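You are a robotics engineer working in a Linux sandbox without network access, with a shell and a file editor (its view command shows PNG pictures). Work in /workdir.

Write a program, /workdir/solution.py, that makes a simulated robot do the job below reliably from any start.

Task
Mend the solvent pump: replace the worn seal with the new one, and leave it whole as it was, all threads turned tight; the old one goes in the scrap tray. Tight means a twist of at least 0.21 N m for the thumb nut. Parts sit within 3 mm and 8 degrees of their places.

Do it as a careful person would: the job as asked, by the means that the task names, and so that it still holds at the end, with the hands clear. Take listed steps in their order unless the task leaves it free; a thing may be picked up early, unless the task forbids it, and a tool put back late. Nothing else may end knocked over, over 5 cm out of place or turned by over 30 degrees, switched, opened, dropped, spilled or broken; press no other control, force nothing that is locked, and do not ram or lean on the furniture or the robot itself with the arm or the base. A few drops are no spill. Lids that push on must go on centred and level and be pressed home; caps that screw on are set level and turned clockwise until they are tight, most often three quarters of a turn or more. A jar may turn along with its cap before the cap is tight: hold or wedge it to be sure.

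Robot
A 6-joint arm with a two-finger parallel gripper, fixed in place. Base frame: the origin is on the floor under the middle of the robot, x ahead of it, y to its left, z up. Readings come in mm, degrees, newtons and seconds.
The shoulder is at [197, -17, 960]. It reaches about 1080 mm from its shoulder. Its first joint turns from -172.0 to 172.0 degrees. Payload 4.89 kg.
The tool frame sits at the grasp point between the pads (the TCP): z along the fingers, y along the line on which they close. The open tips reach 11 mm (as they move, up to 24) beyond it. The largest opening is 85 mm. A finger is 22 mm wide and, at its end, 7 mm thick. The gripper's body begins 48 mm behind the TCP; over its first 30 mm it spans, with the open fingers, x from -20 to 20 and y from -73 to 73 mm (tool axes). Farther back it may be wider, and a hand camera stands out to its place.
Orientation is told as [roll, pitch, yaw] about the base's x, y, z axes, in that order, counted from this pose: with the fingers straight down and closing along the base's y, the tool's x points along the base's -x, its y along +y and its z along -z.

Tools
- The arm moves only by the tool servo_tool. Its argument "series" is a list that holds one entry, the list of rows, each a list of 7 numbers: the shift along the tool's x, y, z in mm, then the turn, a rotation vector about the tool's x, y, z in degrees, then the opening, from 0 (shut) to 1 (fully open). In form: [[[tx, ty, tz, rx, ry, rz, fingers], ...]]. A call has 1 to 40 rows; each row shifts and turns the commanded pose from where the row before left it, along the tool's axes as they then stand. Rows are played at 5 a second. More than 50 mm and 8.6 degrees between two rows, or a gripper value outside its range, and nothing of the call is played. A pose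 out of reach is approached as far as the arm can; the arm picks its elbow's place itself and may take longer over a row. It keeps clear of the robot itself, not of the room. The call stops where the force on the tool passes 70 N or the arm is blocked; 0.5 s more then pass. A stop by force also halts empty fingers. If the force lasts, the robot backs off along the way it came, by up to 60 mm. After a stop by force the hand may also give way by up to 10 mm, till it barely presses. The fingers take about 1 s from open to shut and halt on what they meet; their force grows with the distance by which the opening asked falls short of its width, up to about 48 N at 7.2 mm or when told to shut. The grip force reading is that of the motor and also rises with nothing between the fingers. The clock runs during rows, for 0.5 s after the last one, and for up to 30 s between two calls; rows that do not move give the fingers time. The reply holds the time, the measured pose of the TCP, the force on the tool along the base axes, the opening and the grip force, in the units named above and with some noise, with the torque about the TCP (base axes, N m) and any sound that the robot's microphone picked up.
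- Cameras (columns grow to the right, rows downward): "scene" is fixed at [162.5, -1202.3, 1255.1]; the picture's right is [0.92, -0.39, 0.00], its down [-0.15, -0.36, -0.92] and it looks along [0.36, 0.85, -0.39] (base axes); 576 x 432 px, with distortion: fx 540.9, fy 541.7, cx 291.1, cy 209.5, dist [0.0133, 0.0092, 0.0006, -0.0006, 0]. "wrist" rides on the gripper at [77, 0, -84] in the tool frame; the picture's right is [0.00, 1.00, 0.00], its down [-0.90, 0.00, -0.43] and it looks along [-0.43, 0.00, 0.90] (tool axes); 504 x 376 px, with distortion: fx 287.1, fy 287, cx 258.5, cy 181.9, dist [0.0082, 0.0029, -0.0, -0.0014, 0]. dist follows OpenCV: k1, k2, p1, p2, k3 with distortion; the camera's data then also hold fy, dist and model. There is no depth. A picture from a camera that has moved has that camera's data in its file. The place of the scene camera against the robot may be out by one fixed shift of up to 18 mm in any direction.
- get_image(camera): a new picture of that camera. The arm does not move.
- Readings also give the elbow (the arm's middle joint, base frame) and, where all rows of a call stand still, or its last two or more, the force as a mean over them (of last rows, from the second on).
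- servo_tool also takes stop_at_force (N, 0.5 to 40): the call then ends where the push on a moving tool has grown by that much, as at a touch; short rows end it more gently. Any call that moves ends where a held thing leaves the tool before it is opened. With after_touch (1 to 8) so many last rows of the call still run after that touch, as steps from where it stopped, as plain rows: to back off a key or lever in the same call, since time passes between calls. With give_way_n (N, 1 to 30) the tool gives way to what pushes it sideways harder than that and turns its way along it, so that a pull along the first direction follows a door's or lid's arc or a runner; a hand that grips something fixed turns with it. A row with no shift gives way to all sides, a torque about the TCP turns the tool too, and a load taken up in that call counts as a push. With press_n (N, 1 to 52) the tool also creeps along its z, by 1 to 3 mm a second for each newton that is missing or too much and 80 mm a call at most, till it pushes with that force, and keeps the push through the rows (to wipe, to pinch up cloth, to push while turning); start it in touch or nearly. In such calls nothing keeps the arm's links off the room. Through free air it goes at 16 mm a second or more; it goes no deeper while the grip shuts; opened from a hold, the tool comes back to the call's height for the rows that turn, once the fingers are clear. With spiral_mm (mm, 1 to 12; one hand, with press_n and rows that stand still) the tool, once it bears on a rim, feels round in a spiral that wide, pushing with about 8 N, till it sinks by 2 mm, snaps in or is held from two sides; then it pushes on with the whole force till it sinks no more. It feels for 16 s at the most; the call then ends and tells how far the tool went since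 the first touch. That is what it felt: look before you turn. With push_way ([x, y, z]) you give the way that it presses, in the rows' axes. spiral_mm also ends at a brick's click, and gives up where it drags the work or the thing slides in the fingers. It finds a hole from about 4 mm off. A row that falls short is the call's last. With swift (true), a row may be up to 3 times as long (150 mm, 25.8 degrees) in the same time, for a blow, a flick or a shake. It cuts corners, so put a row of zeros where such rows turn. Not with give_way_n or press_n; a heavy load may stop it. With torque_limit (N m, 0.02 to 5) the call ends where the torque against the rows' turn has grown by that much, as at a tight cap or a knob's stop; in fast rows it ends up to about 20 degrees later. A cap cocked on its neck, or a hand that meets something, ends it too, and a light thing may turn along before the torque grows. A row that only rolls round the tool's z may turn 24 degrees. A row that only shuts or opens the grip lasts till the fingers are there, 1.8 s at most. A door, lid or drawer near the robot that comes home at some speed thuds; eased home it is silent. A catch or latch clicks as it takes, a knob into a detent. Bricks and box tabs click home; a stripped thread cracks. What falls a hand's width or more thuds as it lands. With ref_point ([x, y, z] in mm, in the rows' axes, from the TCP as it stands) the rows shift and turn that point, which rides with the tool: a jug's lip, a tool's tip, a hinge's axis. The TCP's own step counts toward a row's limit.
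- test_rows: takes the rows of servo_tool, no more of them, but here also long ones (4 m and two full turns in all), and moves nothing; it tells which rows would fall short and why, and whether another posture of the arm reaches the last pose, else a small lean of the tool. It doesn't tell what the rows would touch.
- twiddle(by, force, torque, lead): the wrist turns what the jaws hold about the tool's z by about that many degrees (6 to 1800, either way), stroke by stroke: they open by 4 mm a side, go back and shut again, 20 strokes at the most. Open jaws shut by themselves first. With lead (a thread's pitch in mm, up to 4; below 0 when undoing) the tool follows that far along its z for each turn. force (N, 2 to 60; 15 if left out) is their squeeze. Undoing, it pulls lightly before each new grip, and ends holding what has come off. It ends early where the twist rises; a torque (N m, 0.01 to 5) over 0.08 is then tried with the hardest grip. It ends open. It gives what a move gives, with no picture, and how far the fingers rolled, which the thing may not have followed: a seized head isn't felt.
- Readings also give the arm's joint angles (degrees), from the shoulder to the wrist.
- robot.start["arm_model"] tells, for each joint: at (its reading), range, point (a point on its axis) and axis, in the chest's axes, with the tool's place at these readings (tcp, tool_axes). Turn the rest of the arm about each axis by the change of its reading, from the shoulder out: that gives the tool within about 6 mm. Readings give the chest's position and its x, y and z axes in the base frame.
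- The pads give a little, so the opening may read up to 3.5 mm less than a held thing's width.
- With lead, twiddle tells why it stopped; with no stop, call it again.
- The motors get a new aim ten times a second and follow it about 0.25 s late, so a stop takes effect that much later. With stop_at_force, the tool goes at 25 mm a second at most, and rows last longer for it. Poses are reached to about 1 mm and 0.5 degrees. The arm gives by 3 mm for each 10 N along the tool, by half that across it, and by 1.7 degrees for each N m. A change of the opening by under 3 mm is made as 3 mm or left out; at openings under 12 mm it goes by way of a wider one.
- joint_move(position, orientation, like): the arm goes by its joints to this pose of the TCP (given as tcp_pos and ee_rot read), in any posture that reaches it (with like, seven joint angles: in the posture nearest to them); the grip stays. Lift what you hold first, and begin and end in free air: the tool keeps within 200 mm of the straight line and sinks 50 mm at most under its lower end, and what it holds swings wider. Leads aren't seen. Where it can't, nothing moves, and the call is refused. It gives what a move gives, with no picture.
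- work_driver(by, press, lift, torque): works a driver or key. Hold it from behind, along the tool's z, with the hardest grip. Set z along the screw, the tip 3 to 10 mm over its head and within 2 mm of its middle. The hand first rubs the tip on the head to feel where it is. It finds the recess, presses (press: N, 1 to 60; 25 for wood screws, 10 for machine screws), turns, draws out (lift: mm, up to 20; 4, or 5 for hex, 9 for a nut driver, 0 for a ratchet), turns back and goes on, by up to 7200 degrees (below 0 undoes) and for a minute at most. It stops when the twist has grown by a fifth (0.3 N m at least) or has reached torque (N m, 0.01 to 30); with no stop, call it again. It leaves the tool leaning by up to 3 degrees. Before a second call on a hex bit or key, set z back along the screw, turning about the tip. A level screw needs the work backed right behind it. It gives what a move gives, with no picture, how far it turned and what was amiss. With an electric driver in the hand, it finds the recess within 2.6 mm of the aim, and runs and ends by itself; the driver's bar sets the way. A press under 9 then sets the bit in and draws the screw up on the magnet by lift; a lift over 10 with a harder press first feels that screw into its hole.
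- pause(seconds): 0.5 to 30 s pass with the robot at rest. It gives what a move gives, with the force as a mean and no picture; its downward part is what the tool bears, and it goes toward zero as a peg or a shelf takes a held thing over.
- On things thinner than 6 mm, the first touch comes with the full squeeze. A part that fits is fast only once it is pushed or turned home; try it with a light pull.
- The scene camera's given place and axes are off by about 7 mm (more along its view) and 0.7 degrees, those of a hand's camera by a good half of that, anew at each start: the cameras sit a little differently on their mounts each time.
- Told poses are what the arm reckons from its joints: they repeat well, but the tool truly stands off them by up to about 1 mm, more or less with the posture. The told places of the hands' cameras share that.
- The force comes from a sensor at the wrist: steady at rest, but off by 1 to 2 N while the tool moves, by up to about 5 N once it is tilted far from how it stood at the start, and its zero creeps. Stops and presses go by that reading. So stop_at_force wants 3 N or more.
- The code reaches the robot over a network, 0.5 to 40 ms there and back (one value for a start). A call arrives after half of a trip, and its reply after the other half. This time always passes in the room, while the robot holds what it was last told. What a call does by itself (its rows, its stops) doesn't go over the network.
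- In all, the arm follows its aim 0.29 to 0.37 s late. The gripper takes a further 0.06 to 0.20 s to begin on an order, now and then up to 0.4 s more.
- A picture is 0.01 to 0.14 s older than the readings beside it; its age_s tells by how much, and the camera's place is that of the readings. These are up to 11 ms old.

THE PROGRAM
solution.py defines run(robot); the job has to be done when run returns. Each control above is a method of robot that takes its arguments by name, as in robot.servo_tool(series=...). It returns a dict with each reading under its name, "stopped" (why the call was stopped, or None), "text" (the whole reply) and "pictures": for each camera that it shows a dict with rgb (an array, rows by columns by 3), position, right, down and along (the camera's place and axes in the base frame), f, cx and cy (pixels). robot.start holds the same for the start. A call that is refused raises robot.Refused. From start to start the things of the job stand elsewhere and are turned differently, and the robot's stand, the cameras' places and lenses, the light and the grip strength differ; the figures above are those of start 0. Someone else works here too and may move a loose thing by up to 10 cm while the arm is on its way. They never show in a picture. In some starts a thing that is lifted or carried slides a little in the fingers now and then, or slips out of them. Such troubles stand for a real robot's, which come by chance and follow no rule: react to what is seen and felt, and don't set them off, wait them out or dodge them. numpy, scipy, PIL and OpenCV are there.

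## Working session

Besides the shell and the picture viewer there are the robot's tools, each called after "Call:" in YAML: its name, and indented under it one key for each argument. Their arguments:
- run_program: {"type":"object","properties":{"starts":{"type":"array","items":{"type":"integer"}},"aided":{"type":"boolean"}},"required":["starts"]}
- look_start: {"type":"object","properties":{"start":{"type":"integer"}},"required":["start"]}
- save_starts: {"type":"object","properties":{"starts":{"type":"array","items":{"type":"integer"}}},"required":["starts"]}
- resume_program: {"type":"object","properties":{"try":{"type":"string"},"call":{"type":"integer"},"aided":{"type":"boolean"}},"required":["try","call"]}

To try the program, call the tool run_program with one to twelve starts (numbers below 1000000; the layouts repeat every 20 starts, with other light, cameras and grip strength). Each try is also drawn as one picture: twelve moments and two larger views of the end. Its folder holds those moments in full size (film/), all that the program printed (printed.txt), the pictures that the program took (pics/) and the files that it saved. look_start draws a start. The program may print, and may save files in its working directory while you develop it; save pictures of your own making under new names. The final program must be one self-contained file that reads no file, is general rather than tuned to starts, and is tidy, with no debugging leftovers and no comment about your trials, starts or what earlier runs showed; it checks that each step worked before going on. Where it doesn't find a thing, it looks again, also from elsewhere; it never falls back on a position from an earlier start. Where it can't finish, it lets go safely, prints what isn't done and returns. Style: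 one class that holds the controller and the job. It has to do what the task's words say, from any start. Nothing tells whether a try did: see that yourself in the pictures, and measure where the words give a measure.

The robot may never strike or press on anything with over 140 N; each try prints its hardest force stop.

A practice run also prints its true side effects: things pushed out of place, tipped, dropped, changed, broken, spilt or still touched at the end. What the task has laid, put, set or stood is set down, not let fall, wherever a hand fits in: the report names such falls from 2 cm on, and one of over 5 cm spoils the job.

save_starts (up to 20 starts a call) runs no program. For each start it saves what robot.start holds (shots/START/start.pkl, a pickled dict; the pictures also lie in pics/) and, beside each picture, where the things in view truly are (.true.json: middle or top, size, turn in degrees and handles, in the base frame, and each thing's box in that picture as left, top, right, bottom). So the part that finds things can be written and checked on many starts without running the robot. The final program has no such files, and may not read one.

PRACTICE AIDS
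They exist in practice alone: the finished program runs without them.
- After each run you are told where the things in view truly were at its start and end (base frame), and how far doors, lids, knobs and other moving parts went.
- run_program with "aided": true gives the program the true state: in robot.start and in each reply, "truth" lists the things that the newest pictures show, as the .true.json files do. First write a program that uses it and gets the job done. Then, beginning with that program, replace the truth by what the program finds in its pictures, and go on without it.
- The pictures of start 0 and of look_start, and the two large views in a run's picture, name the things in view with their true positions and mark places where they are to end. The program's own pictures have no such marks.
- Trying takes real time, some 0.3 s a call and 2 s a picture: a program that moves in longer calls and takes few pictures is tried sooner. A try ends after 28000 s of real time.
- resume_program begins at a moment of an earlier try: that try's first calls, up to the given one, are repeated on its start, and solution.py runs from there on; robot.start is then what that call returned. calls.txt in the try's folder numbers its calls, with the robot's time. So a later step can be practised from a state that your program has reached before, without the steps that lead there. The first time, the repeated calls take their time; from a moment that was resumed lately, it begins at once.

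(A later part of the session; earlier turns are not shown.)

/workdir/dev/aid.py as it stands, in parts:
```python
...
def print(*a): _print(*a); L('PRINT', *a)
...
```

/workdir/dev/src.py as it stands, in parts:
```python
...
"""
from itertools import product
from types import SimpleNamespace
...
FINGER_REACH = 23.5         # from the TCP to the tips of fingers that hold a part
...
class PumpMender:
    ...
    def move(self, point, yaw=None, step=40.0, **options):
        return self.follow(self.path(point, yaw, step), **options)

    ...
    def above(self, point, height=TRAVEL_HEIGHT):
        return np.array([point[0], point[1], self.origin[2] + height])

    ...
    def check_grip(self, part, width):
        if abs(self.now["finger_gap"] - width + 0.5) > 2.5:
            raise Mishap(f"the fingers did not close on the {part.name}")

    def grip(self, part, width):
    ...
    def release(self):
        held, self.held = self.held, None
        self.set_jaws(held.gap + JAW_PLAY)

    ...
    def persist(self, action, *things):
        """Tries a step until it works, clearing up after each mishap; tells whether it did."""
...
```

```bash
cd /workdir; sed -n 820,1220p dev/src.py
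```

```text
            rough = self.best_fit(part, around, 220, TRAVEL_HEIGHT + 70, 0.42)
            middle = rough and middle_of(part, rough)
            fit = rough and self.best_fit(part, middle, 40, self.local(middle)[2] + 85, 0.5)
            if fit or (rough and rough.match > 0.6):
                part.place, part.frame = (fit or rough).place, (fit or rough).frame
                return
        raise Mishap(f"the {part.name} is nowhere to be seen")

    def is_seated(self, part):
        """Whether a view from one side or another shows a part on its seat."""
        seat, yaw = self.seat_of(part), self.yaw_on_pump(part)
        for turn in (0, -90):
            view = self.look_from(seat - 30 * hand_frame(self.heading + turn)[:, 0], self.heading + turn)
            fit = fit_part([view], part, seat, hand_frame(yaw), SEATED, 3)
            if fit.match > part.seated_match and abs(fit.place[2] - seat[2]) < 3:
                return True
        return False

    def check_hold(self):
        """Sees how the held part lies in the fingers now, for it may have slid."""
        held, hand = self.held, self.axes() @ FINGERS_DOWN
        fit = fit_part([self.look()], held.part, self.position() + hand @ held.place, hand @ held.frame, HELD, 12, hand)
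        if fit.match > 0.4:
            held.place, held.frame = (fit.place - self.position()) @ hand, hand.T @ fit.frame

    # ------------------------------------------------------------ finding the pump

    def pump_guesses(self, view):
        found = candidates(view, PUMP_PROBES, range(0, 360, 4), self.above(self.pivot, 0), 1100, 80)
        return [(score, place, heading + 180 * (abs(wrap(heading - self.polar(place)[0])) > 90))
                for score, place, heading in found]

    def swing_to(self, point, yaw):
        """Goes round the robot, high up, to a point that may lie far off."""
        (start, near), (end, far) = self.polar(self.aim), self.polar(point)
        for share in np.linspace(0, 1, int(abs(end - start) // 50) + 2)[1:]:
            waypoint = self.pivot + hand_frame(start + share * (end - start)) @ (near + share * (far - near), 0, 0)
            self.travel(waypoint, yaw - (1 - share) * (end - start), SURVEY_HEIGHT)

    def find_pump(self):
        """Tries what looks like the pump in the scene picture, then all round the robot; gives a view of it."""
        self.set_jaws(FULL_OPENING)
        guesses = [(place - hand_frame(heading) @ (40, 0, 0), heading)
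                   for _, place, heading in self.pump_guesses(self.picture("scene"))[:2]]
        guesses += [(self.pivot + hand_frame(bearing) @ (560, 0, 0), bearing) for bearing in range(-100, 101, 25)]
        for point, yaw in guesses:
            if self.polar(point)[1] > 300 and self.overreach(self.above(point, SURVEY_HEIGHT)) < 0:
                self.swing_to(point, yaw)
                view = self.picture()
                for score, place, heading in self.pump_guesses(view)[:1]:
                    if score > 0.15:
                        self.origin, self.heading = place, heading
                        return view
        raise Mishap("the pump is nowhere to be seen")

    def fit_pump(self, views):
        """Fits the pump's place and heading, and with them how the camera truly sits on the hand."""
        def draw(values):
            return [drawn(remounted(view, values[3:]), PUMP_EDGES, self.above(values, 0), hand_frame(values[2]))
                    for view in views]

        slack = np.array([10, 10, 5, 4, 4, 4, 0.5, 0.5, 0.5])
        fits = []
        for depth, turn in product((0, -7, 7, -14, 14), (0, -3, 3, -6, 6)):
            fits.append(fit_edges(draw, np.r_[self.origin[:2], self.heading + turn, 0, 0, depth, 0, 0, 0], slack, 24))
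            if fits[-1][0] > 0.8:
                break
        match, values = max(fits, key=lambda fit: fit[0])
        if match < 0.65:
            raise Mishap("the close views do not match the pump")
        self.origin, self.heading, self.mount = self.above(values, 0), values[2], values[3:]

    def measure_pump(self):
        """Finds the pump, looks at it from three sides, and feels the height of a stud."""
        views = [self.find_pump()]
        for wrist in (105, 0, -105):
            self.travel(self.origin, self.wrist_angle(self.origin, wrist))
            views.append(self.picture())
        self.fit_pump(views)
        self.opening = 0.0
        stud = self.at(0, -STUD_SPAN, STUD_TOP + 24)
        self.travel(stud, self.heading)
        self.go(stud + up(12), stop_at_force=4)
        if not self.move(stud - up(15), step=1.5, stop_at_force=4):
            raise Mishap("the stud is not where it was seen")
        self.origin = self.origin + up(self.position()[2] - stud[2])
        self.rise()
        self.fit_pump(views)
        for part in self.parts:
            if part.on_pump:
                self.note_seated(part)

    def survey(self):
        """Maps the bench and makes sure that the new seal and the tray are there."""
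        views = [self.look_from(point, yaw, SURVEY_HEIGHT) for point, yaw in self.lookouts()[:3]]
        for thing in (self.new_seal, self.tray):
            if not any(self.sight(thing, view, self.origin, 520) for view in views):
                self.find(thing)

    # ------------------------------------------------------------ handling parts on the bench

    def touchdown(self, hand):
        """Where the TCP is, from a spot on the bench, when the held part or a fingertip comes down on it."""
        points = np.vstack([outline_of(self.held.part, self.held), hand_outline(self.held.gap)]) @ hand.T
        middle = hand @ middle_of(self.held.part, self.held)
        return -np.array([middle[0], middle[1], points[:, 2].min()])

    def parking_place(self):
        """The bare spot nearest to the pump with room for the held part and the hand, the yaw for it,
        and the lean that brings the part most nearly upright."""
        part = self.held.part
        lean = min(LEANS, key=lambda lean: tilt_of(hand_frame(0, lean) @ self.held.frame) + abs(lean) / 4)
        leans = {lean, -30 * np.sign(lean)}
        spots = self.origin + lattice(range(10, 241, 10), range(-360, 361, 10), 0) @ self.frame().T
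        spots = spots[[self.polar(spot)[1] > 330 and self.overreach(spot) < -100 for spot in spots]]
        yaws = self.heading + np.arange(0, 360, 30)
        shapes = []
        for yaw in yaws:
            footprint = lattice((-part.half_length, 0, part.half_length), (0,), 0) @ hand_frame(yaw).T
            hands = [self.touchdown(hand_frame(yaw, each)) + hand_outline(self.held.gap + JAW_PLAY) @ hand_frame(yaw, each).T
                     for each in leans]
            shapes.append(np.vstack([footprint] + hands))
        room = self.clearance(spots[:, None, None] + np.array(shapes), part)
        room = np.minimum(room[..., :3].min(-1) - part.radius - 45, room[..., 3:].min(-1) - 20)
        cost = np.linalg.norm(spots - self.at(40, 0), axis=1)[:, None] - 10 * np.minimum(room, 0)
        cost += abs(wrap(yaws - heading_of(self.aim_axes))) / 3
        for spot, yaw in zip(*np.unravel_index(np.argsort(cost, axis=None), cost.shape)):
            if all(self.suits_arm(spots[spot] + up(part.hold), yaws[yaw], each) for each in leans):
                return spots[spot], yaws[yaw], lean
        raise Mishap(f"there is no room on the bench for the {part.name}")

    def set_down(self, spot, yaw, lean):
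        """Lowers the held part until it stands, and lets go."""
        part, hand = self.held.part, hand_frame(yaw, lean)
        standing = spot + self.touchdown(hand)
        self.travel(standing, yaw, lean=lean)
        self.go(standing + up(26), step=25)
        if not self.move(standing - up(12), step=3, stop_at_force=4):
            raise Mishap(f"nothing took the weight of the {part.name}")
        if self.position()[2] > standing[2] + 10:
            self.bare &= np.linalg.norm(self.map_cells() - spot, axis=-1) > 20
            raise Mishap(f"something lies where the {part.name} was to go")
        part.place, part.frame = standing + hand @ self.held.place, hand @ self.held.frame
        part.tumbled = tilt_of(part.frame) > 5 or part.tumbled
        self.release()

    def park(self):
        """Sets the held part down on the bare bench; a bar that stands on its edge is then tipped flat."""
        part = self.held.part
        self.set_down(*self.parking_place())
        if part is self.bar and abs(part.frame[2, 1]) > 0.7:
            self.go(self.above(self.aim, FINGER_REACH + 20), step=10)
            self.move(self.aim + 24 * self.aim_axes[:, 1], step=4, stop_at_force=10)
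        self.rise()

    def grasps(self, part):
        """The ways of holding a part squarely, each with a cost that grows as it is less upright or less central."""
        middle, outline = middle_of(part, part), outline_of(part, part)
        axis = part.frame[:, 0 if part.half_length else 2]
        along = axis if tilt_of(part.frame) > 5 else part.frame[:, 0]
        heading = np.degrees(np.arctan2(along[1], along[0]))
        asides = (0, -5, 5, -10, 10) + ((-25, 25, -40, 40) if part.half_length else ())
        for turn, lean in product(range(-180, 180, 10), LEANS):
            hand = hand_frame(heading + turn, lean)
            across = (outline - middle) @ hand[:, 1]
            width = np.ptp(across)
            if 0.1 < abs(axis @ hand[:, 1]) < 0.99 or width > 70 or not self.suits_arm(middle, heading + turn, lean):
                continue
            if part.half_length:
                width = part.height if abs(part.frame[:, 2] @ hand[:, 1]) > 0.7 else 2 * part.radius
            askew = tilt_of(hand.T @ part.frame) * (part is not self.worn_seal)
            twist = turn if part is self.bar or part is self.head else wrap(heading + turn - self.yaw_on_pump(part))
            for aside, play in product(asides, (JAW_PLAY, JAW_PLAY / 2)):
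                corner = middle[2] + aside * hand[2, 0] - FINGER_WIDTH / 2 * abs(hand[2, 0])
                back = max(part.hold - part.middle, FINGER_REACH + (outline[:, 2].min() + 2.4 - corner) / hand[2, 2])
                cost = askew + 15 * bool(lean) + abs(twist) / 30 + abs(aside) + 2 * max(0.0, back - 20.5) ** 2
                yield SimpleNamespace(point=middle + hand @ (aside, (across.min() + across.max()) / 2, back),
                                      yaw=heading + turn, lean=lean, hand=hand, width=width,
                                      opening=np.ptp(across) + play, cost=cost + JAW_PLAY - play)

    def best_grasp(self, part):
        """The cheapest grasp that leaves the hand room and is not like one that has failed."""
        grasps = list(self.grasps(part))
        if not grasps:
            raise Mishap(f"the {part.name} lies where the hand cannot take it")
        hands = np.array([grasp.point + hand_outline(grasp.opening) @ grasp.hand.T for grasp in grasps])
        room = self.clearance(hands, part).min(1)
        cost = [grasp.cost for grasp in grasps] - np.clip(room, 2, 12) - 15 * np.minimum(room, 2)
        for failed in self.failed_grasps:
            cost += 40 * (np.linalg.norm(hands - failed, axis=-1).mean(1) < 12)
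        self.failed_grasps.append(hands[cost.argmin()])
        return grasps[cost.argmin()]

    def pick_up(self, part):
        """Takes a loose part; a standing one is looked at once more just before the fingers go down round it."""
        if part.tumbled:
            self.examine(part)
        else:
            self.find(part)
        grasp = self.best_grasp(part)
        point, yaw, back = grasp.point, grasp.yaw, grasp.hand[:, 2]
        self.opening = grasp.opening
        self.travel(point + back * (part.height + 35), yaw, lean=grasp.lean)
        self.go(point + back * (part.height + 35))
        if not part.tumbled:
            place, heading = part.place, heading_of(part.frame)
            if not self.sight(part, self.look(), place, 10):
                part.tumbled = len(self.failed_grasps) > 2
                raise Mishap(f"the {part.name} is no longer where it was")
            point, yaw = point + part.place - place, yaw + heading_of(part.frame) - heading
        self.go(point + back * (part.height + 12), yaw)
        if self.move(point, step=5, stop_at_force=6) and np.linalg.norm(self.position() - point) > 5:
            raise Mishap(f"the fingers met something on their way to the {part.name}")
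        self.grip(part, grasp.width)
        self.failed_grasps = []
        part.tumbled = tilt_of(self.held.frame) > 5 or abs(self.held.place[0]) > 14

    def take(self, part):
        """Gets a part into the hand, from its seat or from wherever it lies."""
        if part.tumbled and self.is_seated(part):
            self.note_seated(part)
        if part.on_pump:
            self.pull_off(part)
        else:
            self.pick_up(part)

    def take_upright(self, part):
        """Takes a part; a tumbled one is laid down anew, each time more upright, until it stands."""
        for _ in range(ATTEMPTS):
            self.take(part)
            if not part.tumbled:
                return
            self.park()
        raise Mishap(f"the {part.name} will not stand upright")

    # ------------------------------------------------------------ taking the pump apart

    def stroke(self, nut, height, angle, pull=0.0, **options):
        """Lets go of a nut, winds the wrist back, grips it again at a height and turns it; tells if it was stopped."""
        self.opening = 2 * nut.radius + 12
        rows = [self.row(), self.row((self.seat_of(nut) + up(height) - self.aim) @ self.aim_axes)]
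        self.servo(rows + self.roll_rows(-np.sign(angle) * STROKE / 2 - self.now["joint angles"][-1]) + [self.row()])
        self.opening = 2 * nut.radius - nut.squeeze
        rows = [self.row()] + self.roll_rows(angle, PITCH) + [self.row(up(-pull)), self.row()]
        stopped = self.servo(rows, **options)
        self.check_grip(nut, 2 * nut.radius - 0.5)
        return stopped

    def unscrew(self, nut):
        """Turns a nut anticlockwise, stroke by stroke, until it follows a light pull."""
        for count in range(12):
            height = nut.hold + min(THREAD_LENGTH, count * PITCH * STROKE / 360)
            self.stroke(nut, height, -STROKE, pull=4.0)
            if self.position()[2] - self.seat_of(nut)[2] - height > 3.5:
                nut.place = self.position() - up(nut.hold)
                return
            self.servo([self.row(up(4.0))])
        raise Mishap(f"the {nut.name} does not come off its stud")

    def reach_for(self, part, yaw):
        """Brings the open fingers down round a part that sits on the pump."""
        point = self.seat_of(part) + up(part.hold)
        self.rise()
        self.opening = 2 * part.radius + JAW_PLAY
        self.travel(point, yaw)
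        self.go(point + up(min(part.height, 30) + 14))
        self.go(point, step=5, stop_at_force=6)

    def pull_off(self, part):
        self.reach_for(part, self.yaw_on_pump(part))
        if part.side:
            self.unscrew(part)
        self.grip(part, 2 * part.radius)

    def take_off(self, part):
        self.look_from(self.at(40, 0), self.heading, SURVEY_HEIGHT)
        self.take(part)
        self.park()

    def in_tray(self, seal):
        """Whether a view from one side or another shows the seal inside the tray."""
        for turn in (0, -90):
            view = self.look_from(self.tray.place, self.heading + turn, TRAVEL_HEIGHT + 30)
            if self.sight(self.tray, view, self.tray.place, 130):
                floor = self.tray.place + lattice(range(-44, 45, 2), range(-30, 31, 2), 10) @ self.tray.frame.T
                disc = np.vstack([circle(radius, 12) for radius in (7, 10)])
                covered = sample(view.colours[seal.colour], project(view, floor[:, None] + disc)).mean(1)
                if covered.max() > 0.5:
                    seal.place = floor[covered.argmax()] - up(6)
                    return True
        return False

    def scrap(self, seal):
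        if seal.tumbled and self.in_tray(seal):
            return
        self.find(self.tray)
        self.take(seal)
        bearing = self.polar(self.tray.place)[0]
        lean = np.degrees(np.arcsin(np.clip(self.overreach(self.above(self.tray.place)) / WRIST_LENGTH, 0, 0.5)))
        self.set_down(self.tray.place + up(4), bearing if lean else self.heading, lean)
        seal.tumbled = True
        if not self.in_tray(seal):
            raise Mishap(f"the {seal.name} is not in the tray")

    # ------------------------------------------------------------ putting it together

    def insert(self, seat):
        """Lowers the held part on to its seat, feeling round for the hole wherever it catches."""
        part = self.held.part
        yaw = self.yaw_on_pump(part)
        home = seat - hand_frame(yaw) @ self.held.place
        self.travel(home, yaw)
        self.go(home + up(self.origin[2] + part.entry + 10 - seat[2]), yaw, step=20)
        for _ in range(4):
            stopped = self.move(home - up(10), yaw, step=2, stop_at_force=5)
            if stopped and self.position()[2] < home[2] + 7:
                return
            if not stopped:
                break
            self.servo([self.row()] * 3, press_n=8, spiral_mm=4)
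            home[:2] = self.position()[:2]
        raise Mishap(f"the {part.name} does not go on")

    def run_down(self, nut):
        """Turns a nut that rests on its thread clockwise until it meets the bar."""
        for count in range(12):
            height = nut.hold + max(0.0, THREAD_LENGTH - count * PITCH * STROKE / 360)
            if self.stroke(nut, height, STROKE, torque_limit=0.15):
                self.set_jaws(2 * nut.radius + JAW_PLAY)
                return
        raise Mishap(f"the {nut.name} does not run down its thread")

    def put_on(self, part):
        self.take_upright(part)
        self.insert(self.seat_of(part) + up(THREAD_LENGTH if part.side else 0))
        self.note_seated(part)
        self.release()
        if part.side:
            self.run_down(part)
        if not self.is_seated(part):
            raise Mishap(f"the {part.name} does not sit right")

    def tighten(self, nut):
        """With the hardest grip, turns a nut on in small steps until it holds against the twist."""
        self.reach_for(nut, self.wrist_angle(self.seat_of(nut), -60))
        resting, tight_steps = self.now["wrist_torque"][2], 0
        self.set_jaws(12)
        self.check_grip(nut, 2 * nut.radius - 0.5)
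        for _ in range(60):
            self.servo(self.roll_rows(3.0) + [self.row()])
            tight_steps += self.now["wrist_torque"][2] - resting > TIGHT
            if tight_steps == 3:
                self.set_jaws(2 * nut.radius + JAW_PLAY)
                return
        raise Mishap(f"the {nut.name} does not get tight")

    # ------------------------------------------------------------ the job

    def recover(self):
        """Gets back to an empty hand, clear of everything."""
        if self.held:
            self.check_hold()
            self.park()
        elif self.aim[2] < self.origin[2] + TRAVEL_HEIGHT - 3:
            if self.opening < self.now["finger_gap"] - 2:
                self.set_jaws(self.now["finger_gap"] + JAW_PLAY)
            self.rise()

    def withdraw(self):
        self.travel(self.aim, heading_of(self.aim_axes), SURVEY_HEIGHT)

    def persist(self, action, *things):
        """Tries a step until it works, clearing up after each mishap; tells whether it did."""
        for _ in range(ATTEMPTS):
            try:
                self.recover()
                action(*things)
                return True
            except (Mishap, self.robot.Refused) as mishap:
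                print(f"Setback: {mishap}.")
        return False

    def mend(self):
        steps = [("find the pump", self.measure_pump), ("find the new seal and the scrap tray", self.survey)]
        steps += [(f"take off the {part.name}", self.take_off, part) for part in (*self.nuts, self.bar, self.head)]
        steps += [("put the worn seal in the scrap tray", self.scrap, self.worn_seal)]
        steps += [(f"put on the {part.name}", self.put_on, part)
                  for part in (self.new_seal, self.head, self.bar, *self.nuts)]
        steps += [(f"tighten the {nut.name}", self.tighten, nut) for nut in self.nuts]
        while steps and self.persist(*steps[0][1:]):
            steps.pop(0)
        self.persist(self.withdraw)
        print("Not done: " + "; ".join(step[0] for step in steps) + "." if steps else "The pump is mended.")


def run(robot):
    PumpMender(robot).mend()
```

```bash
cd /workdir; cat dev/aid.py dev/lab3.py dev/lg.sh
```

```text
# ======================= dev harness (not part of the final program)
import json, traceback
_log = open('log.txt', 'w')
_meta = open('meta.jsonl', 'w')
_fits = open('fits.jsonl', 'w')
def L(*a): _log.write(' '.join(map(str, a)) + '\n'); _log.flush()
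def r1(x): return np.round(np.array(x, float), 1).tolist()
NAMES = ('thumb nut', 'clamp bar', 'pump head', 'new seal', 'worn seal', 'scrap tray')
class Proxy:
    def __init__(s, robot): s._r = robot; s.n = 0; s.start = robot.start; s.Refused = robot.Refused; s.truth = []; s.job = None; s.pics = []
    def __getattr__(s, name):
        def call(**k):
            r = getattr(s._r, name)(**k); s.n += 1
            if name == 'get_image':
                s.truth = [t for t in r.get('truth', []) if t['name'] in NAMES]
                j = s.job; s.pics.append((s.n, s.truth))
                _meta.write(json.dumps(dict(n=s.n, cam=k['camera'], mount=list(j.mount), origin=list(j.origin), heading=float(j.heading), held=j.held and j.held.part.name,
                    tcp=j.now['tcp_pos'], rot=j.now['ee_rot'], gap=j.now['finger_gap'], step=j.step, truth=s.truth)) + '\n'); _meta.flush()
                L(f'#{s.n} PIC', ' '.join(f"{t['name'].replace(' ','_')}{[int(c) for c in t['centre']]}y{t['yaw']:.0f}t{t['tilt']}" for t in s.truth))
            else:
                o = {a: b for a, b in k.items() if a != 'series'}
                L(f'#{s.n}', name[:5], len(k['series'][0]) if 'series' in k else '', o or '', 't', r['time_s'], r['tcp_pos'], r['ee_rot'], 'j6', r['joint angles'][-1], 'F', r.get('mean force', r['force']), 'Tz', r['wrist_torque'][2], 'gap', r['finger_gap'], r['grasp_force'], (r['stopped'] or '')[:110],
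                  *[l for l in r['text'].splitlines() if any(w in l.lower() for w in ('sound', 'thud', 'click', 'crack', 'microphone', 'spiral', 'sank'))][:2])
            return r
        return call
class Dev(PumpMender):
    step = ''
    def persist(self, action, *things):
        self.step = action.__name__ + ' ' + ' '.join(t.name for t in things); L('=====', self.step)
        return super().persist(action, *things)
    def fit_pump(self, views):
        super().fit_pump(views); L('PUMP', r1(self.origin), round(self.heading, 2), np.round(self.mount, 2))
    def sight(self, part, view, around, reach):
        ok = super().sight(part, view, around, reach)
        T = [np.array(t['centre'][:2]) for t in self.robot.truth if t['name'] in part.name]
        e = min((part.place[:2] - t for t in T), key=np.linalg.norm) if ok and T else None
        L('SIGHT', part.name, 'reach', reach, ok, r1(part.place) if ok else '', round(heading_of(part.frame), 1), 'err', r1(e) if e is not None else None)
        return ok
    def check_hold(self):
        o = self.held.place; super().check_hold(); L('HELD', self.held.part.name, r1(self.held.place), 'was', r1(o))
    def go(self, point, yaw=None, step=40.0, poses=None, **k):
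        if poses: L('CARRY', self.held.part.name, 'to', [int(c) for c in self.local(point)], [int(p[2] - self.origin[2] + self.held.place[2]) for p, _ in poses])
        return super().go(point, yaw, step, poses, **k)
    def best_grasp(self, part):
        g = super().best_grasp(part); L('GRASP', part.name, 'off', r1((g.point - middle_of(part, part)) @ g.hand), 'yaw', round(g.yaw), 'lean', g.lean, 'w', r1(g.width), 'cost', r1(g.cost),
            'room', r1(self.clearance(g.point + hand_outline(g.opening) @ g.hand.T, part).min())); return g
    def parking_place(self):
        g = super().parking_place(); L('PARK', self.held.part.name, r1(self.local(g[0])), round(g[1]), g[2]); return g
    def is_seated(self, part):
        ok = super().is_seated(part); L('SEATED', part.name, ok); return ok
    def in_tray(self, part):
        ok = super().in_tray(part); L('INTRAY', ok); return ok
    def best_fit(self, part, around, reach, height, least):
        n0, prior = len(self.robot.pics), part.frame.tolist()
        f = super().best_fit(part, around, reach, height, least)
        P = self.robot.pics[n0:]
        T = [t for _, tr in P[::-1] for t in tr if t['name'] in part.name]
        if part.side:
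            other = [o for o in self.nuts if o is not part][0]
            T = [t for t in T if np.linalg.norm(np.array(t['centre']) - middle_of(other, other)) > 9]
        t = T[0] if T else None
        err = r1(np.linalg.norm(f.place + f.frame @ up(31 if 'head' in part.name else part.height / 2) - t['centre'])) if f and t else None
        L('FIT', part.name, 'reach', reach, f and ('R' if f.resting else 'f', r1(self.local(f.place)), 'tilt', round(tilt_of(f.frame)), 'match', round(float(f.match), 2)), 'true tilt', t and t['tilt'], 'err', err)
        _fits.write(json.dumps(dict(name=part.name, pics=[n for n, _ in P], around=list(around), reach=reach, height=height, t=t, prior=prior,
            state={p.name: (list(p.place), p.frame.tolist(), getattr(p, 'on_pump')) for p in (*self.parts, self.tray)})) + '\n'); _fits.flush()
        return f
_print = print
def print(*a): _print(*a); L('PRINT', *a)
def run(robot):
    p = Proxy(robot); job = Dev(p); p.job = job
    try: job.mend()
    except Exception: L(traceback.format_exc()); raise
    L('END t', job.now['time_s'])

class Lab(Dev):
    """Practice only: lets parts go at random moments of ordinary carries, so that the recovery gets exercised."""
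    rng = None; count = 0
    def servo(self, rows, **options):
        if self.rng is None:
            self.rng = np.random.default_rng(int(self.robot.start['pictures']['wrist']['rgb'].astype(int).sum()))
        moving = len(rows) > 5
        if self.held and moving and not options and not self.lean and self.count < 6 and self.rng.random() < min(0.5, 0.022 * len(rows)):
            self.count += 1
            k = self.rng.integers(0, len(rows) - 2); held, self.held = self.held, None
            super().servo(rows[:k] + [r[:6] + [(held.gap + 8) / 85] for r in rows[k:k + 3]])
            self.opening = held.gap + 8
            part = held.part
            part.on_pump, part.tumbled, part.place = False, True, self.above(self.position(), 0)
            L('TOSS', part.name, r1(self.local(self.position())))
            raise Mishap('let go for practice')
        return super().servo(rows, **options)
Dev = Lab
#!/bin/bash
# lg.sh run [from-pattern]: the decisions of a run
sed -n "/${2:-=====}/,\$p" /workdir/runs/$1/log.txt | grep -E "^(=====|PRINT|TOSS|FIT|GRASP|PARK|SEATED|INTRAY|HELD|SIGHT.*False|END|Trace)" | cut -c1-150
```

```bash
cd /workdir; cp dev/src.py dev/src_v4a.py; python3 - <<'E'
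s=open('dev/src.py').read()
s=s.replace('failed_grasps','tried_grasps').replace("for failed in self.tried_grasps:","for tried in self.tried_grasps:").replace("hands - failed,","hands - tried,")
s=s.replace('''        if abs(self.now["finger_gap"] - width + 0.5) > 2.5:
            raise''','''        if abs(self.now["finger_gap"] - width + 0.5) > 2.5:
            part.on_pump, part.tumbled = False, True
            raise''')
s=s.replace('''    def withdraw(self):
''','''    def let_go(self):
        """As a last resort, lowers a held part until it rests on whatever is under it, and opens the fingers."""
        if self.held:
            self.move(self.above(self.aim, FINGER_REACH), step=4, stop_at_force=4)
            self.release()

    def withdraw(self):
''')
s=s.replace('''        self.persist(self.withdraw)
        print(''','''        if not self.persist(self.withdraw):
            with suppress(Mishap, self.robot.Refused):
                self.let_go()
                self.withdraw()
        print(''')
s=s.replace("from itertools import product","from contextlib import suppress\nfrom itertools import product")
open('dev/src.py','w').write(s)
E
cat dev/src.py dev/aid.py dev/lab3.py > solution.py; python3 -c "import solution" ; rm -f log.txt meta.jsonl fits.jsonl
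```

```text
(no output)
```

Call:
run_program:
  starts: [300,301,302,303,304,305,306,307,308,309,310,311]
  aided: true

```text
start 300: the program ran to its end; ended at 2308 s after 959 calls; force stops 0; side effects: none; picture: runs/021_start300/film.png
truly, at the start (base frame, mm): new seal middle [492.0, -202.0, 746.0], turned -154.0 degrees; pump head middle [515.0, -400.0, 831.0], turned -90.0 degrees; clamp bar middle [515.0, -400.0, 846.0], turned -90.0 degrees; thumb nut middle [515.0, -353.0, 860.0], turned -90.0 degrees; thumb nut middle [515.0, -447.0, 860.0], turned -90.0 degrees; scrap top [624.0, -678.0, 744.0], turned -101.0 degrees
truly, at the end (base frame, mm): pump head middle [516.0, -400.0, 831.0], turned -97.0 degrees; clamp bar middle [515.0, -399.0, 846.0], turned 91.0 degrees; thumb nut middle [515.0, -353.0, 860.0], turned -47.0 degrees; thumb nut middle [515.0, -447.0, 860.0], turned 38.0 degrees; worn seal middle [636.0, -737.0, 750.0], turned -52.0 degrees; scrap top [636.0, -737.0, 744.0], turned -89.0 degrees; pump leaflet middle [771.0, -374.0, 873.0], turned -95.0 degrees
Setback: let go for practice.
Setback: let go for practice.
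Setback: the new seal slipped out of the fingers.
Setback: the fingers did not close on the pump head.
Setback: the pump head is nowhere to be seen.
Setback: the pump head is nowhere to be seen.
Setback: the pump head is nowhere to be seen.
Setback: the pump head is nowhere to be seen.
Setback: let go for practice.
Setback: let go for practice.
Setback: let go for practice.
Setback: the left thumb nut is no longer where it was.
Setback: the left thumb nut is no longer where it was.
Setback: the left thumb nut is no longer where it was.
Setback: let go for practice.
The pump is mended.

start 301: the program ran to its end; ended at 664 s after 285 calls; force stops 0; side effects: none; picture: runs/021_start301/film.png
truly, at the start (base frame, mm): new seal middle [614.0, -218.0, 746.0], turned 68.0 degrees; pump head middle [515.0, -350.0, 831.0], turned -90.0 degrees; clamp bar middle [515.0, -350.0, 846.0], turned -90.0 degrees; thumb nut middle [515.0, -303.0, 860.0], turned -90.0 degrees; thumb nut middle [515.0, -397.0, 860.0], turned -90.0 degrees; scrap top [593.0, -647.0, 744.0], turned -94.0 degrees; pump leaflet middle [788.0, -312.0, 873.0], turned -99.0 degrees
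truly, at the end (base frame, mm): pump head middle [516.0, -350.0, 831.0], turned -90.0 degrees; clamp bar middle [515.0, -350.0, 846.0], turned -90.0 degrees; thumb nut middle [515.0, -303.0, 860.0], turned 43.0 degrees; thumb nut middle [515.0, -397.0, 860.0], turned 16.0 degrees; worn seal middle [593.0, -647.0, 750.0], turned 118.0 degrees; scrap top [593.0, -647.0, 744.0], turned -94.0 degrees; pump leaflet middle [788.0, -312.0, 873.0], turned -99.0 degrees
Setback: let go for practice.
The pump is mended.

start 302: the program ran to its end; ended at 1046 s after 386 calls; force stops 0; side effects: none; picture: runs/021_start302/film.png
truly, at the start (base frame, mm): new seal middle [448.0, -232.0, 746.0], turned -41.0 degrees; pump head middle [515.0, -450.0, 831.0], turned -90.0 degrees; clamp bar middle [515.0, -450.0, 846.0], turned -90.0 degrees; thumb nut middle [515.0, -403.0, 860.0], turned -90.0 degrees; thumb nut middle [515.0, -497.0, 860.0], turned -90.0 degrees; scrap top [738.0, -694.0, 744.0], turned -79.0 degrees
truly, at the end (base frame, mm): new seal middle [448.0, -232.0, 746.0], turned -41.0 degrees; pump head middle [592.0, -396.0, 771.0], turned -80.0 degrees; clamp bar middle [554.0, -630.0, 746.0], turned -30.0 degrees; thumb nut middle [586.0, -311.0, 747.0], turned 76.0 degrees; thumb nut middle [625.0, -559.0, 747.0], turned -160.0 degrees; worn seal middle [515.0, -450.0, 806.0], turned -90.0 degrees; scrap top [738.0, -694.0, 744.0], turned -79.0 degrees; scrap tray middle [738.0, -694.0, 752.0], turned -79.0 degrees; pump leaflet middle [759.0, -356.0, 873.0], turned -77.0 degrees; muslin middle [734.0, -918.0, 766.0], its own corners [[685.0, -935.0, 741.0], [736.0, -1029.0, 741.0], [776.0, -856.0, 772.0], [763.0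, -790.0, 741.0]], 17% lying open
Setback: let go for practice.
Setback: let go for practice.
Setback: let go for practice.
Setback: the pump head is nowhere to be seen.
Setback: the pump head is nowhere to be seen.
Setback: the pump head is nowhere to be seen.
Setback: the pump head is nowhere to be seen.
Setback: the pump head is nowhere to be seen.
Not done: take off the pump head; put the worn seal in the scrap tray; put on the new seal; put on the pump head; put on the clamp bar; put on the right thumb nut; put on the left thumb nut; tighten the right thumb nut; tighten the left thumb nut.

start 303: the program ran to its end; ended at 1208 s after 572 calls; force stops 0; side effects: none; picture: runs/021_start303/film.png
truly, at the start (base frame, mm): new seal middle [204.0, 779.0, 746.0], turned 86.0 degrees; pump head middle [187.0, 682.0, 831.0], turned -45.0 degrees; clamp bar middle [187.0, 682.0, 846.0], turned -45.0 degrees; thumb nut middle [154.0, 716.0, 860.0], turned -45.0 degrees; thumb nut middle [220.0, 649.0, 860.0], turned -45.0 degrees; scrap top [374.0, 507.0, 744.0], turned -67.0 degrees; steel tray middle [562.0, 336.0, 752.0], turned -45.0 degrees; scrap tray middle [374.0, 507.0, 752.0], turned -67.0 degrees; muslin middle [673.0, 507.0, 766.0], its own corners [[651.0, 459.0, 741.0], [753.0, 429.0, 741.0], [658.0, 580.0, 772.0], [604.0, 617.0, 741.0]], 17% lying open
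truly, at the end (base frame, mm): pump head middle [187.0, 682.0, 831.0], turned -44.0 degrees; clamp bar middle [187.0, 683.0, 846.0], turned -45.0 degrees; thumb nut middle [154.0, 716.0, 860.0], turned 64.0 degrees; thumb nut middle [220.0, 649.0, 860.0], turned 168.0 degrees; worn seal middle [372.0, 506.0, 750.0], turned -135.0 degrees; pump leaflet middle [472.0, 903.0, 873.0], turned -64.0 degrees
Setback: let go for practice.
Setback: let go for practice.
Setback: let go for practice.
Setback: let go for practice.
Setback: the clamp bar is nowhere to be seen.
Setback: let go for practice.
Setback: let go for practice.
The pump is mended.

start 304: the program ran to its end; ended at 789 s after 376 calls; force stops 0; side effects: none; picture: runs/021_start304/film.png
truly, at the start (base frame, mm): new seal middle [688.0, -152.0, 746.0], turned 163.0 degrees; pump head middle [615.0, -250.0, 831.0], turned -90.0 degrees; clamp bar middle [615.0, -250.0, 846.0], turned -90.0 degrees; thumb nut middle [615.0, -203.0, 860.0], turned -90.0 degrees; thumb nut middle [615.0, -297.0, 860.0], turned -90.0 degrees; scrap top [617.0, -484.0, 744.0], turned -115.0 degrees
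truly, at the end (base frame, mm): new seal middle [700.0, -214.0, 746.0], turned 63.0 degrees; pump head middle [615.0, -250.0, 831.0], turned -90.0 degrees; clamp bar middle [693.0, -150.0, 746.0], turned -48.0 degrees; thumb nut middle [795.0, -249.0, 747.0], turned 41.0 degrees; thumb nut middle [726.0, -340.0, 747.0], turned 68.0 degrees; scrap top [617.0, -484.0, 744.0], turned -115.0 degrees; scrap tray middle [617.0, -484.0, 752.0], turned -115.0 degrees; pump leaflet middle [983.0, -376.0, 873.0], turned -89.0 degrees; muslin middle [834.0, -718.0, 766.0], its own corners [[785.0, -735.0, 741.0], [836.0, -829.0, 741.0], [876.0, -656.0, 772.0], [863.0, -590.0, 741.0]], 17% lying open; steel tray middle [635.0, -760.0, 752.0], turned -90.0 degrees
Setback: let go for practice.
Setback: the fingers did not close on the left thumb nut.
Setback: let go for practice.
Setback: the clamp bar is nowhere to be seen.
Setback: the clamp bar is nowhere to be seen.
Setback: the clamp bar is nowhere to be seen.
Setback: the clamp bar is nowhere to be seen.
Setback: the clamp bar is nowhere to be seen.
Not done: take off the clamp bar; take off the pump head; put the worn seal in the scrap tray; put on the new seal; put on the pump head; put on the clamp bar; put on the right thumb nut; put on the left thumb nut; tighten the right thumb nut; tighten the left thumb nut.

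start 305: the program ran to its end; ended at 1421 s after 633 calls; force stops 0; side effects: none; picture: runs/021_start305/film.png
truly, at the start (base frame, mm): new seal middle [671.0, -42.0, 746.0], turned -129.0 degrees; pump head middle [465.0, -350.0, 831.0], turned -90.0 degrees; clamp bar middle [465.0, -350.0, 846.0], turned -90.0 degrees; thumb nut middle [465.0, -303.0, 860.0], turned -90.0 degrees; thumb nut middle [465.0, -397.0, 860.0], turned -90.0 degrees; scrap top [585.0, -592.0, 744.0], turned -111.0 degrees; pump leaflet middle [822.0, -445.0, 873.0], turned -92.0 degrees
truly, at the end (base frame, mm): pump head middle [464.0, -350.0, 831.0], turned -86.0 degrees; clamp bar middle [465.0, -349.0, 846.0], turned -90.0 degrees; thumb nut middle [465.0, -303.0, 860.0], turned 9.0 degrees; thumb nut middle [465.0, -397.0, 860.0], turned 54.0 degrees; worn seal middle [586.0, -592.0, 750.0], turned 0.0 degrees; scrap top [585.0, -592.0, 744.0], turned -111.0 degrees
Setback: let go for practice.
Setback: let go for practice.
Setback: let go for practice.
Setback: let go for practice.
Setback: let go for practice.
Setback: let go for practice.
The pump is mended.

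start 306: the program ran to its end; ended at 972 s after 458 calls; force stops 0; side effects: none; picture: runs/021_start306/film.png
truly, at the start (base frame, mm): new seal middle [615.0, -161.0, 746.0], turned 149.0 degrees; pump head middle [515.0, -300.0, 831.0], turned -90.0 degrees; clamp bar middle [515.0, -300.0, 846.0], turned -90.0 degrees; thumb nut middle [515.0, -253.0, 860.0], turned -90.0 degrees; thumb nut middle [515.0, -347.0, 860.0], turned -90.0 degrees; scrap top [573.0, -487.0, 744.0], turned -81.0 degrees
truly, at the end (base frame, mm): pump head middle [515.0, -300.0, 831.0], turned -90.0 degrees; clamp bar middle [515.0, -300.0, 846.0], turned -89.0 degrees; thumb nut middle [515.0, -253.0, 860.0], turned 39.0 degrees; thumb nut middle [515.0, -347.0, 860.0], turned 47.0 degrees; worn seal middle [572.0, -488.0, 750.0], turned 61.0 degrees; scrap top [573.0, -487.0, 744.0], turned -81.0 degrees; pump leaflet middle [795.0, -268.0, 873.0], turned -88.0 degrees; scrap tray middle [573.0, -487.0, 752.0], turned -81.0 degrees
Setback: let go for practice.
Setback: let go for practice.
Setback: let go for practice.
Setback: let go for practice.
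Setback: let go for practice.
Setback: let go for practice.
The pump is mended.

start 307: the program ran to its end; ended at 522 s after 246 calls; force stops 0; side effects: none; picture: runs/021_start307/film.png
truly, at the start (base frame, mm): new seal middle [771.0, -245.0, 746.0], turned 120.0 degrees; pump head middle [615.0, -300.0, 831.0], turned -90.0 degrees; clamp bar middle [615.0, -300.0, 846.0], turned -90.0 degrees; thumb nut middle [615.0, -253.0, 860.0], turned -90.0 degrees; thumb nut middle [615.0, -347.0, 860.0], turned -90.0 degrees; scrap top [767.0, -477.0, 744.0], turned -103.0 degrees
truly, at the end (base frame, mm): new seal middle [771.0, -245.0, 746.0], turned 120.0 degrees; pump head middle [615.0, -300.0, 831.0], turned -90.0 degrees; clamp bar middle [615.0, -300.0, 846.0], turned -90.0 degrees; thumb nut middle [675.0, -251.0, 747.0], turned -18.0 degrees; thumb nut middle [686.0, -159.0, 747.0], turned 75.0 degrees; scrap top [773.0, -481.0, 744.0], turned -107.0 degrees; pump leaflet middle [964.0, -338.0, 873.0], turned -84.0 degrees; scrap tray middle [773.0, -481.0, 752.0], turned -107.0 degrees
Setback: let go for practice.
Setback: let go for practice.
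Setback: let go for practice.
Setback: the hand fell short of its aim.
Setback: the hand fell short of its aim.
Setback: the hand fell short of its aim.
Not done: take off the left thumb nut; take off the clamp bar; take off the pump head; put the worn seal in the scrap tray; put on the new seal; put on the pump head; put on the clamp bar; put on the right thumb nut; put on the left thumb nut; tighten the right thumb nut; tighten the left thumb nut.

start 308: the program ran to its end; ended at 482 s after 209 calls; force stops 0; side effects: none; picture: runs/021_start308/film.png
truly, at the start (base frame, mm): new seal middle [686.0, -66.0, 746.0], turned -109.0 degrees; pump head middle [565.0, -350.0, 831.0], turned -90.0 degrees; clamp bar middle [565.0, -350.0, 846.0], turned -90.0 degrees; thumb nut middle [565.0, -303.0, 860.0], turned -90.0 degrees; thumb nut middle [565.0, -397.0, 860.0], turned -90.0 degrees; scrap top [622.0, -590.0, 744.0], turned -123.0 degrees
truly, at the end (base frame, mm): new seal middle [686.0, -66.0, 746.0], turned -109.0 degrees; pump head middle [565.0, -350.0, 831.0], turned -90.0 degrees; clamp bar middle [565.0, -350.0, 846.0], turned -90.0 degrees; thumb nut middle [645.0, -283.0, 747.0], turned -26.0 degrees; thumb nut middle [685.0, -260.0, 747.0], turned 77.0 degrees; scrap top [622.0, -590.0, 744.0], turned -123.0 degrees; pump leaflet middle [937.0, -435.0, 873.0], turned -102.0 degrees
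Setback: let go for practice.
Setback: let go for practice.
Setback: the hand fell short of its aim.
Setback: the hand fell short of its aim.
Setback: the hand fell short of its aim.
Setback: let go for practice.
Not done: take off the left thumb nut; take off the clamp bar; take off the pump head; put the worn seal in the scrap tray; put on the new seal; put on the pump head; put on the clamp bar; put on the right thumb nut; put on the left thumb nut; tighten the right thumb nut; tighten the left thumb nut.

start 309: the program ran to its end; ended at 1524 s after 740 calls; force stops 0; side effects: none; picture: runs/021_start309/film.png
truly, at the start (base frame, mm): new seal middle [577.0, -284.0, 746.0], turned 5.0 degrees; pump head middle [615.0, -400.0, 831.0], turned -90.0 degrees; clamp bar middle [615.0, -400.0, 846.0], turned -90.0 degrees; thumb nut middle [615.0, -353.0, 860.0], turned -90.0 degrees; thumb nut middle [615.0, -447.0, 860.0], turned -90.0 degrees; scrap top [690.0, -600.0, 744.0], turned -123.0 degrees
truly, at the end (base frame, mm): pump head middle [615.0, -401.0, 831.0], turned -90.0 degrees; clamp bar middle [615.0, -400.0, 846.0], turned -90.0 degrees; thumb nut middle [656.0, -241.0, 747.0], turned 74.0 degrees; thumb nut middle [751.0, -329.0, 754.0], turned 118.0 degrees; worn seal middle [689.0, -600.0, 750.0], turned -1.0 degrees; scrap top [690.0, -600.0, 744.0], turned -123.0 degrees; pump leaflet middle [941.0, -391.0, 873.0], turned -82.0 degrees
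Setback: let go for practice.
Setback: let go for practice.
Setback: the right thumb nut slipped out of the fingers.
Setback: let go for practice.
Setback: the right thumb nut will not stand upright.
Setback: the right thumb nut slipped out of the fingers.
Setback: the right thumb nut slipped out of the fingers.
Not done: put on the right thumb nut; put on the left thumb nut; tighten the right thumb nut; tighten the left thumb nut.

start 310: the program ran to its end; ended at 859 s after 381 calls; force stops 0; side effects: none; picture: runs/021_start310/film.png
truly, at the start (base frame, mm): new seal middle [657.0, -81.0, 746.0], turned -84.0 degrees; pump head middle [565.0, -300.0, 831.0], turned -90.0 degrees; clamp bar middle [565.0, -300.0, 846.0], turned -90.0 degrees; thumb nut middle [565.0, -253.0, 860.0], turned -90.0 degrees; thumb nut middle [565.0, -347.0, 860.0], turned -90.0 degrees; scrap top [583.0, -542.0, 744.0], turned -102.0 degrees
truly, at the end (base frame, mm): pump head middle [565.0, -300.0, 831.0], turned -53.0 degrees; clamp bar middle [565.0, -300.0, 846.0], turned -90.0 degrees; thumb nut middle [565.0, -253.0, 860.0], turned 41.0 degrees; thumb nut middle [565.0, -347.0, 860.0], turned 33.0 degrees; worn seal middle [582.0, -542.0, 750.0], turned 0.0 degrees; scrap top [583.0, -542.0, 744.0], turned -102.0 degrees; pump leaflet middle [879.0, -377.0, 873.0], turned -86.0 degrees; scrap tray middle [583.0, -542.0, 752.0], turned -102.0 degrees
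Setback: let go for practice.
Setback: let go for practice.
Setback: let go for practice.
The pump is mended.

start 311: the program ran to its end; ended at 539 s after 265 calls; force stops 0; side effects: pm nut1 on the floor; picture: runs/021_start311/film.png
truly, at the start (base frame, mm): new seal middle [511.0, -234.0, 746.0], turned 77.0 degrees; pump head middle [415.0, -300.0, 831.0], turned -90.0 degrees; clamp bar middle [415.0, -300.0, 846.0], turned -90.0 degrees; thumb nut middle [415.0, -253.0, 860.0], turned -90.0 degrees; thumb nut middle [415.0, -347.0, 860.0], turned -90.0 degrees; scrap top [522.0, -586.0, 744.0], turned -101.0 degrees
truly, at the end (base frame, mm): new seal middle [511.0, -234.0, 746.0], turned 77.0 degrees; pump head middle [415.0, -300.0, 831.0], turned -90.0 degrees; clamp bar middle [415.0, -300.0, 846.0], turned -90.0 degrees; thumb nut middle [415.0, -253.0, 860.0], turned -90.0 degrees; scrap top [522.0, -586.0, 744.0], turned -101.0 degrees; scrap tray middle [522.0, -586.0, 752.0], turned -101.0 degrees; muslin middle [634.0, -768.0, 766.0], its own corners [[585.0, -785.0, 741.0], [636.0, -879.0, 741.0], [676.0, -706.0, 772.0], [663.0, -640.0, 741.0]], 17% lying open; pump leaflet middle [773.0, -378.0, 873.0], turned -82.0 degrees; steel tray middle [435.0, -810.0, 752.0], turned -90.0 degrees
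Setback: the right thumb nut slipped out of the fingers.
Setback: the right thumb nut is nowhere to be seen.
Setback: the right thumb nut is nowhere to be seen.
Setback: the right thumb nut is nowhere to be seen.
Setback: the right thumb nut is nowhere to be seen.
Setback: the right thumb nut is nowhere to be seen.
Not done: take off the right thumb nut; take off the left thumb nut; take off the clamp bar; take off the pump head; put the worn seal in the scrap tray; put on the new seal; put on the pump head; put on the clamp bar; put on the right thumb nut; put on the left thumb nut; tighten the right thumb nut; tighten the left thumb nut.
```

```bash
cd /workdir; for s in 311 307 308; do echo "#### $s"; dev/lg.sh 021_start$s | tail -40; done
```

```text
#### 311
FIT right thumb nut reach 220 None true tilt 93 err None
FIT right thumb nut reach 220 None true tilt 93 err None
FIT right thumb nut reach 220 None true tilt 93 err None
FIT right thumb nut reach 220 None true tilt 93 err None
PRINT Setback: the right thumb nut is nowhere to be seen.
SEATED right thumb nut False
FIT right thumb nut reach 220 None true tilt 93 err None
FIT right thumb nut reach 220 None true tilt 93 err None
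FIT right thumb nut reach 220 None true tilt 93 err None
FIT right thumb nut reach 220 None true tilt 93 err None
FIT right thumb nut reach 220 None true tilt 93 err None
FIT right thumb nut reach 220 None true tilt 93 err None
PRINT Setback: the right thumb nut is nowhere to be seen.
SEATED right thumb nut False
FIT right thumb nut reach 220 None true tilt 93 err None
FIT right thumb nut reach 220 None true tilt 93 err None
FIT right thumb nut reach 220 None true tilt 93 err None
FIT right thumb nut reach 220 None true tilt 93 err None
FIT right thumb nut reach 220 None true tilt 93 err None
FIT right thumb nut reach 220 None true tilt 93 err None
PRINT Setback: the right thumb nut is nowhere to be seen.
SEATED right thumb nut False
FIT right thumb nut reach 220 None true tilt 93 err None
FIT right thumb nut reach 220 None true tilt 93 err None
FIT right thumb nut reach 220 None true tilt 93 err None
FIT right thumb nut reach 220 None true tilt 93 err None
FIT right thumb nut reach 220 None true tilt 93 err None
FIT right thumb nut reach 220 None true tilt 93 err None
PRINT Setback: the right thumb nut is nowhere to be seen.
SEATED right thumb nut False
FIT right thumb nut reach 220 None true tilt 93 err None
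FIT right thumb nut reach 220 None true tilt 93 err None
FIT right thumb nut reach 220 None true tilt 93 err None
FIT right thumb nut reach 220 None true tilt 93 err None
FIT right thumb nut reach 220 None true tilt 93 err None
FIT right thumb nut reach 220 None true tilt 93 err None
PRINT Setback: the right thumb nut is nowhere to be seen.
===== withdraw 
PRINT Not done: take off the right thumb nut; take off the left thumb nut; take off the clamp bar; take off the pump head; put the worn seal in the sc
END t 539.2
#### 307
===== measure_pump 
===== survey 
===== take_off right thumb nut
PARK right thumb nut [70.0, 140.0, 0.0] 120 0
===== take_off left thumb nut
PARK left thumb nut [40.0, -160.0, 0.0] 150 0
TOSS left thumb nut [49.6, -83.1, 126.0]
PRINT Setback: let go for practice.
SEATED left thumb nut False
FIT left thumb nut reach 220 ('R', [106.8, -78.0, 15.0], 'tilt', 180, 'match', 0.76) true tilt 180 err 1.0
FIT left thumb nut reach 40 ('f', [106.9, -78.0, 14.9], 'tilt', 179, 'match', 0.67) true tilt 180 err 0.9
GRASP left thumb nut off [-10.0, -0.0, 20.4] yaw -104 lean -45 w 27.4 cost 162.3 room 4.3
PARK left thumb nut [150.0, 140.0, 0.0] 270 35
TOSS left thumb nut [105.4, -85.3, 70.6]
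PRINT Setback: let go for practice.
SEATED left thumb nut False
FIT left thumb nut reach 220 ('R', [67.3, -135.0, 15.0], 'tilt', 180, 'match', 0.75) true tilt 180 err 0.9
FIT left thumb nut reach 40 ('f', [67.5, -134.7, 15.0], 'tilt', 178, 'match', 0.65) true tilt 180 err 0.9
GRASP left thumb nut off [-10.0, -0.0, 20.2] yaw -158 lean -45 w 27.5 cost 163.7 room 11.5
PARK left thumb nut [150.0, 130.0, 0.0] 270 35
TOSS left thumb nut [146.3, 135.4, 63.8]
PRINT Setback: let go for practice.
SEATED left thumb nut False
FIT left thumb nut reach 220 ('R', [60.8, 48.9, -0.0], 'tilt', 0, 'match', 0.94) true tilt 0 err 1.3
FIT left thumb nut reach 40 ('R', [60.5, 48.9, 0.0], 'tilt', 0, 'match', 0.83) true tilt 0 err 1.1
GRASP left thumb nut off [-10.0, -0.0, 17.0] yaw -124 lean 0 w 27.4 cost 21.1 room -6.4
PRINT Setback: the hand fell short of its aim.
SEATED left thumb nut False
FIT left thumb nut reach 220 ('R', [60.6, 48.9, -0.0], 'tilt', 0, 'match', 0.8) true tilt 0 err 1.2
FIT left thumb nut reach 40 ('R', [60.4, 48.8, 0.0], 'tilt', 0, 'match', 0.82) true tilt 0 err 1.1
GRASP left thumb nut off [0.0, 0.0, 17.0] yaw -32 lean 0 w 27.4 cost 1.1 room -10.1
PRINT Setback: the hand fell short of its aim.
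SEATED left thumb nut False
FIT left thumb nut reach 220 ('R', [60.5, 48.9, -0.0], 'tilt', 0, 'match', 0.81) true tilt 0 err 1.1
FIT left thumb nut reach 40 ('R', [60.5, 48.9, 0.0], 'tilt', 0, 'match', 0.82) true tilt 0 err 1.1
GRASP left thumb nut off [-10.0, 0.0, 17.0] yaw -122 lean 0 w 27.4 cost 21.1 room -6.4
PRINT Setback: the hand fell short of its aim.
===== withdraw 
PRINT Not done: take off the left thumb nut; take off the clamp bar; take off the pump head; put the worn seal in the scrap tray; put on the new seal;
END t 522.4
#### 308
===== measure_pump 
===== survey 
===== take_off right thumb nut
PARK right thumb nut [120.0, 90.0, 0.0] 120 0
===== take_off left thumb nut
PARK left thumb nut [130.0, -90.0, 0.0] 120 0
TOSS left thumb nut [91.0, -39.4, 100.5]
PRINT Setback: let go for practice.
SEATED left thumb nut False
FIT left thumb nut reach 220 ('R', [216.0, -241.7, 15.0], 'tilt', 180, 'match', 0.77) true tilt 180 err 0.8
FIT left thumb nut reach 40 ('R', [215.8, -242.0, 15.0], 'tilt', 180, 'match', 0.76) true tilt 180 err 0.6
GRASP left thumb nut off [10.0, -0.0, 21.0] yaw -14 lean 35 w 27.4 cost 171.0 room 4.1
PARK left thumb nut [20.0, 170.0, 0.0] 30 -45
TOSS left thumb nut [207.0, -238.3, 62.7]
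PRINT Setback: let go for practice.
SEATED left thumb nut False
FIT left thumb nut reach 220 ('R', [215.5, -242.3, 15.0], 'tilt', 180, 'match', 0.75) true tilt 180 err 0.5
FIT left thumb nut reach 40 ('R', [215.4, -242.0, 15.0], 'tilt', 180, 'match', 0.76) true tilt 180 err 0.6
GRASP left thumb nut off [0.0, 0.0, 20.9] yaw -1 lean 0 w 27.4 cost 180.3 room 16.3
PRINT Setback: the hand fell short of its aim.
SEATED left thumb nut False
FIT left thumb nut reach 220 ('R', [215.5, -242.3, 15.0], 'tilt', 180, 'match', 0.78) true tilt 180 err 0.5
FIT left thumb nut reach 40 ('R', [215.4, -242.1, 15.0], 'tilt', 180, 'match', 0.77) true tilt 180 err 0.5
GRASP left thumb nut off [0.0, 0.0, 20.9] yaw -22 lean 0 w 27.4 cost 181.1 room 9.7
PRINT Setback: the hand fell short of its aim.
SEATED left thumb nut False
FIT left thumb nut reach 220 ('R', [215.5, -242.0, 15.0], 'tilt', 180, 'match', 0.79) true tilt 180 err 0.5
FIT left thumb nut reach 40 ('R', [215.6, -242.0, 15.0], 'tilt', 180, 'match', 0.79) true tilt 180 err 0.5
GRASP left thumb nut off [0.0, 0.0, 20.9] yaw 29 lean 0 w 27.4 cost 181.3 room 10.3
PRINT Setback: the hand fell short of its aim.
SEATED left thumb nut False
FIT left thumb nut reach 220 ('R', [215.3, -242.1, 15.0], 'tilt', 180, 'match', 0.8) true tilt 180 err 0.6
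FIT left thumb nut reach 40 ('R', [215.5, -242.1, 15.0], 'tilt', 180, 'match', 0.75) true tilt 180 err 0.5
GRASP left thumb nut off [10.0, -0.0, 21.0] yaw -14 lean 35 w 27.4 cost 171.0 room 3.7
PARK left thumb nut [20.0, 170.0, 0.0] 30 -45
TOSS left thumb nut [83.4, 65.2, 100.1]
PRINT Setback: let go for practice.
===== withdraw 
PRINT Not done: take off the left thumb nut; take off the clamp bar; take off the pump head; put the worn seal in the scrap tray; put on the new seal;
END t 482.3
```

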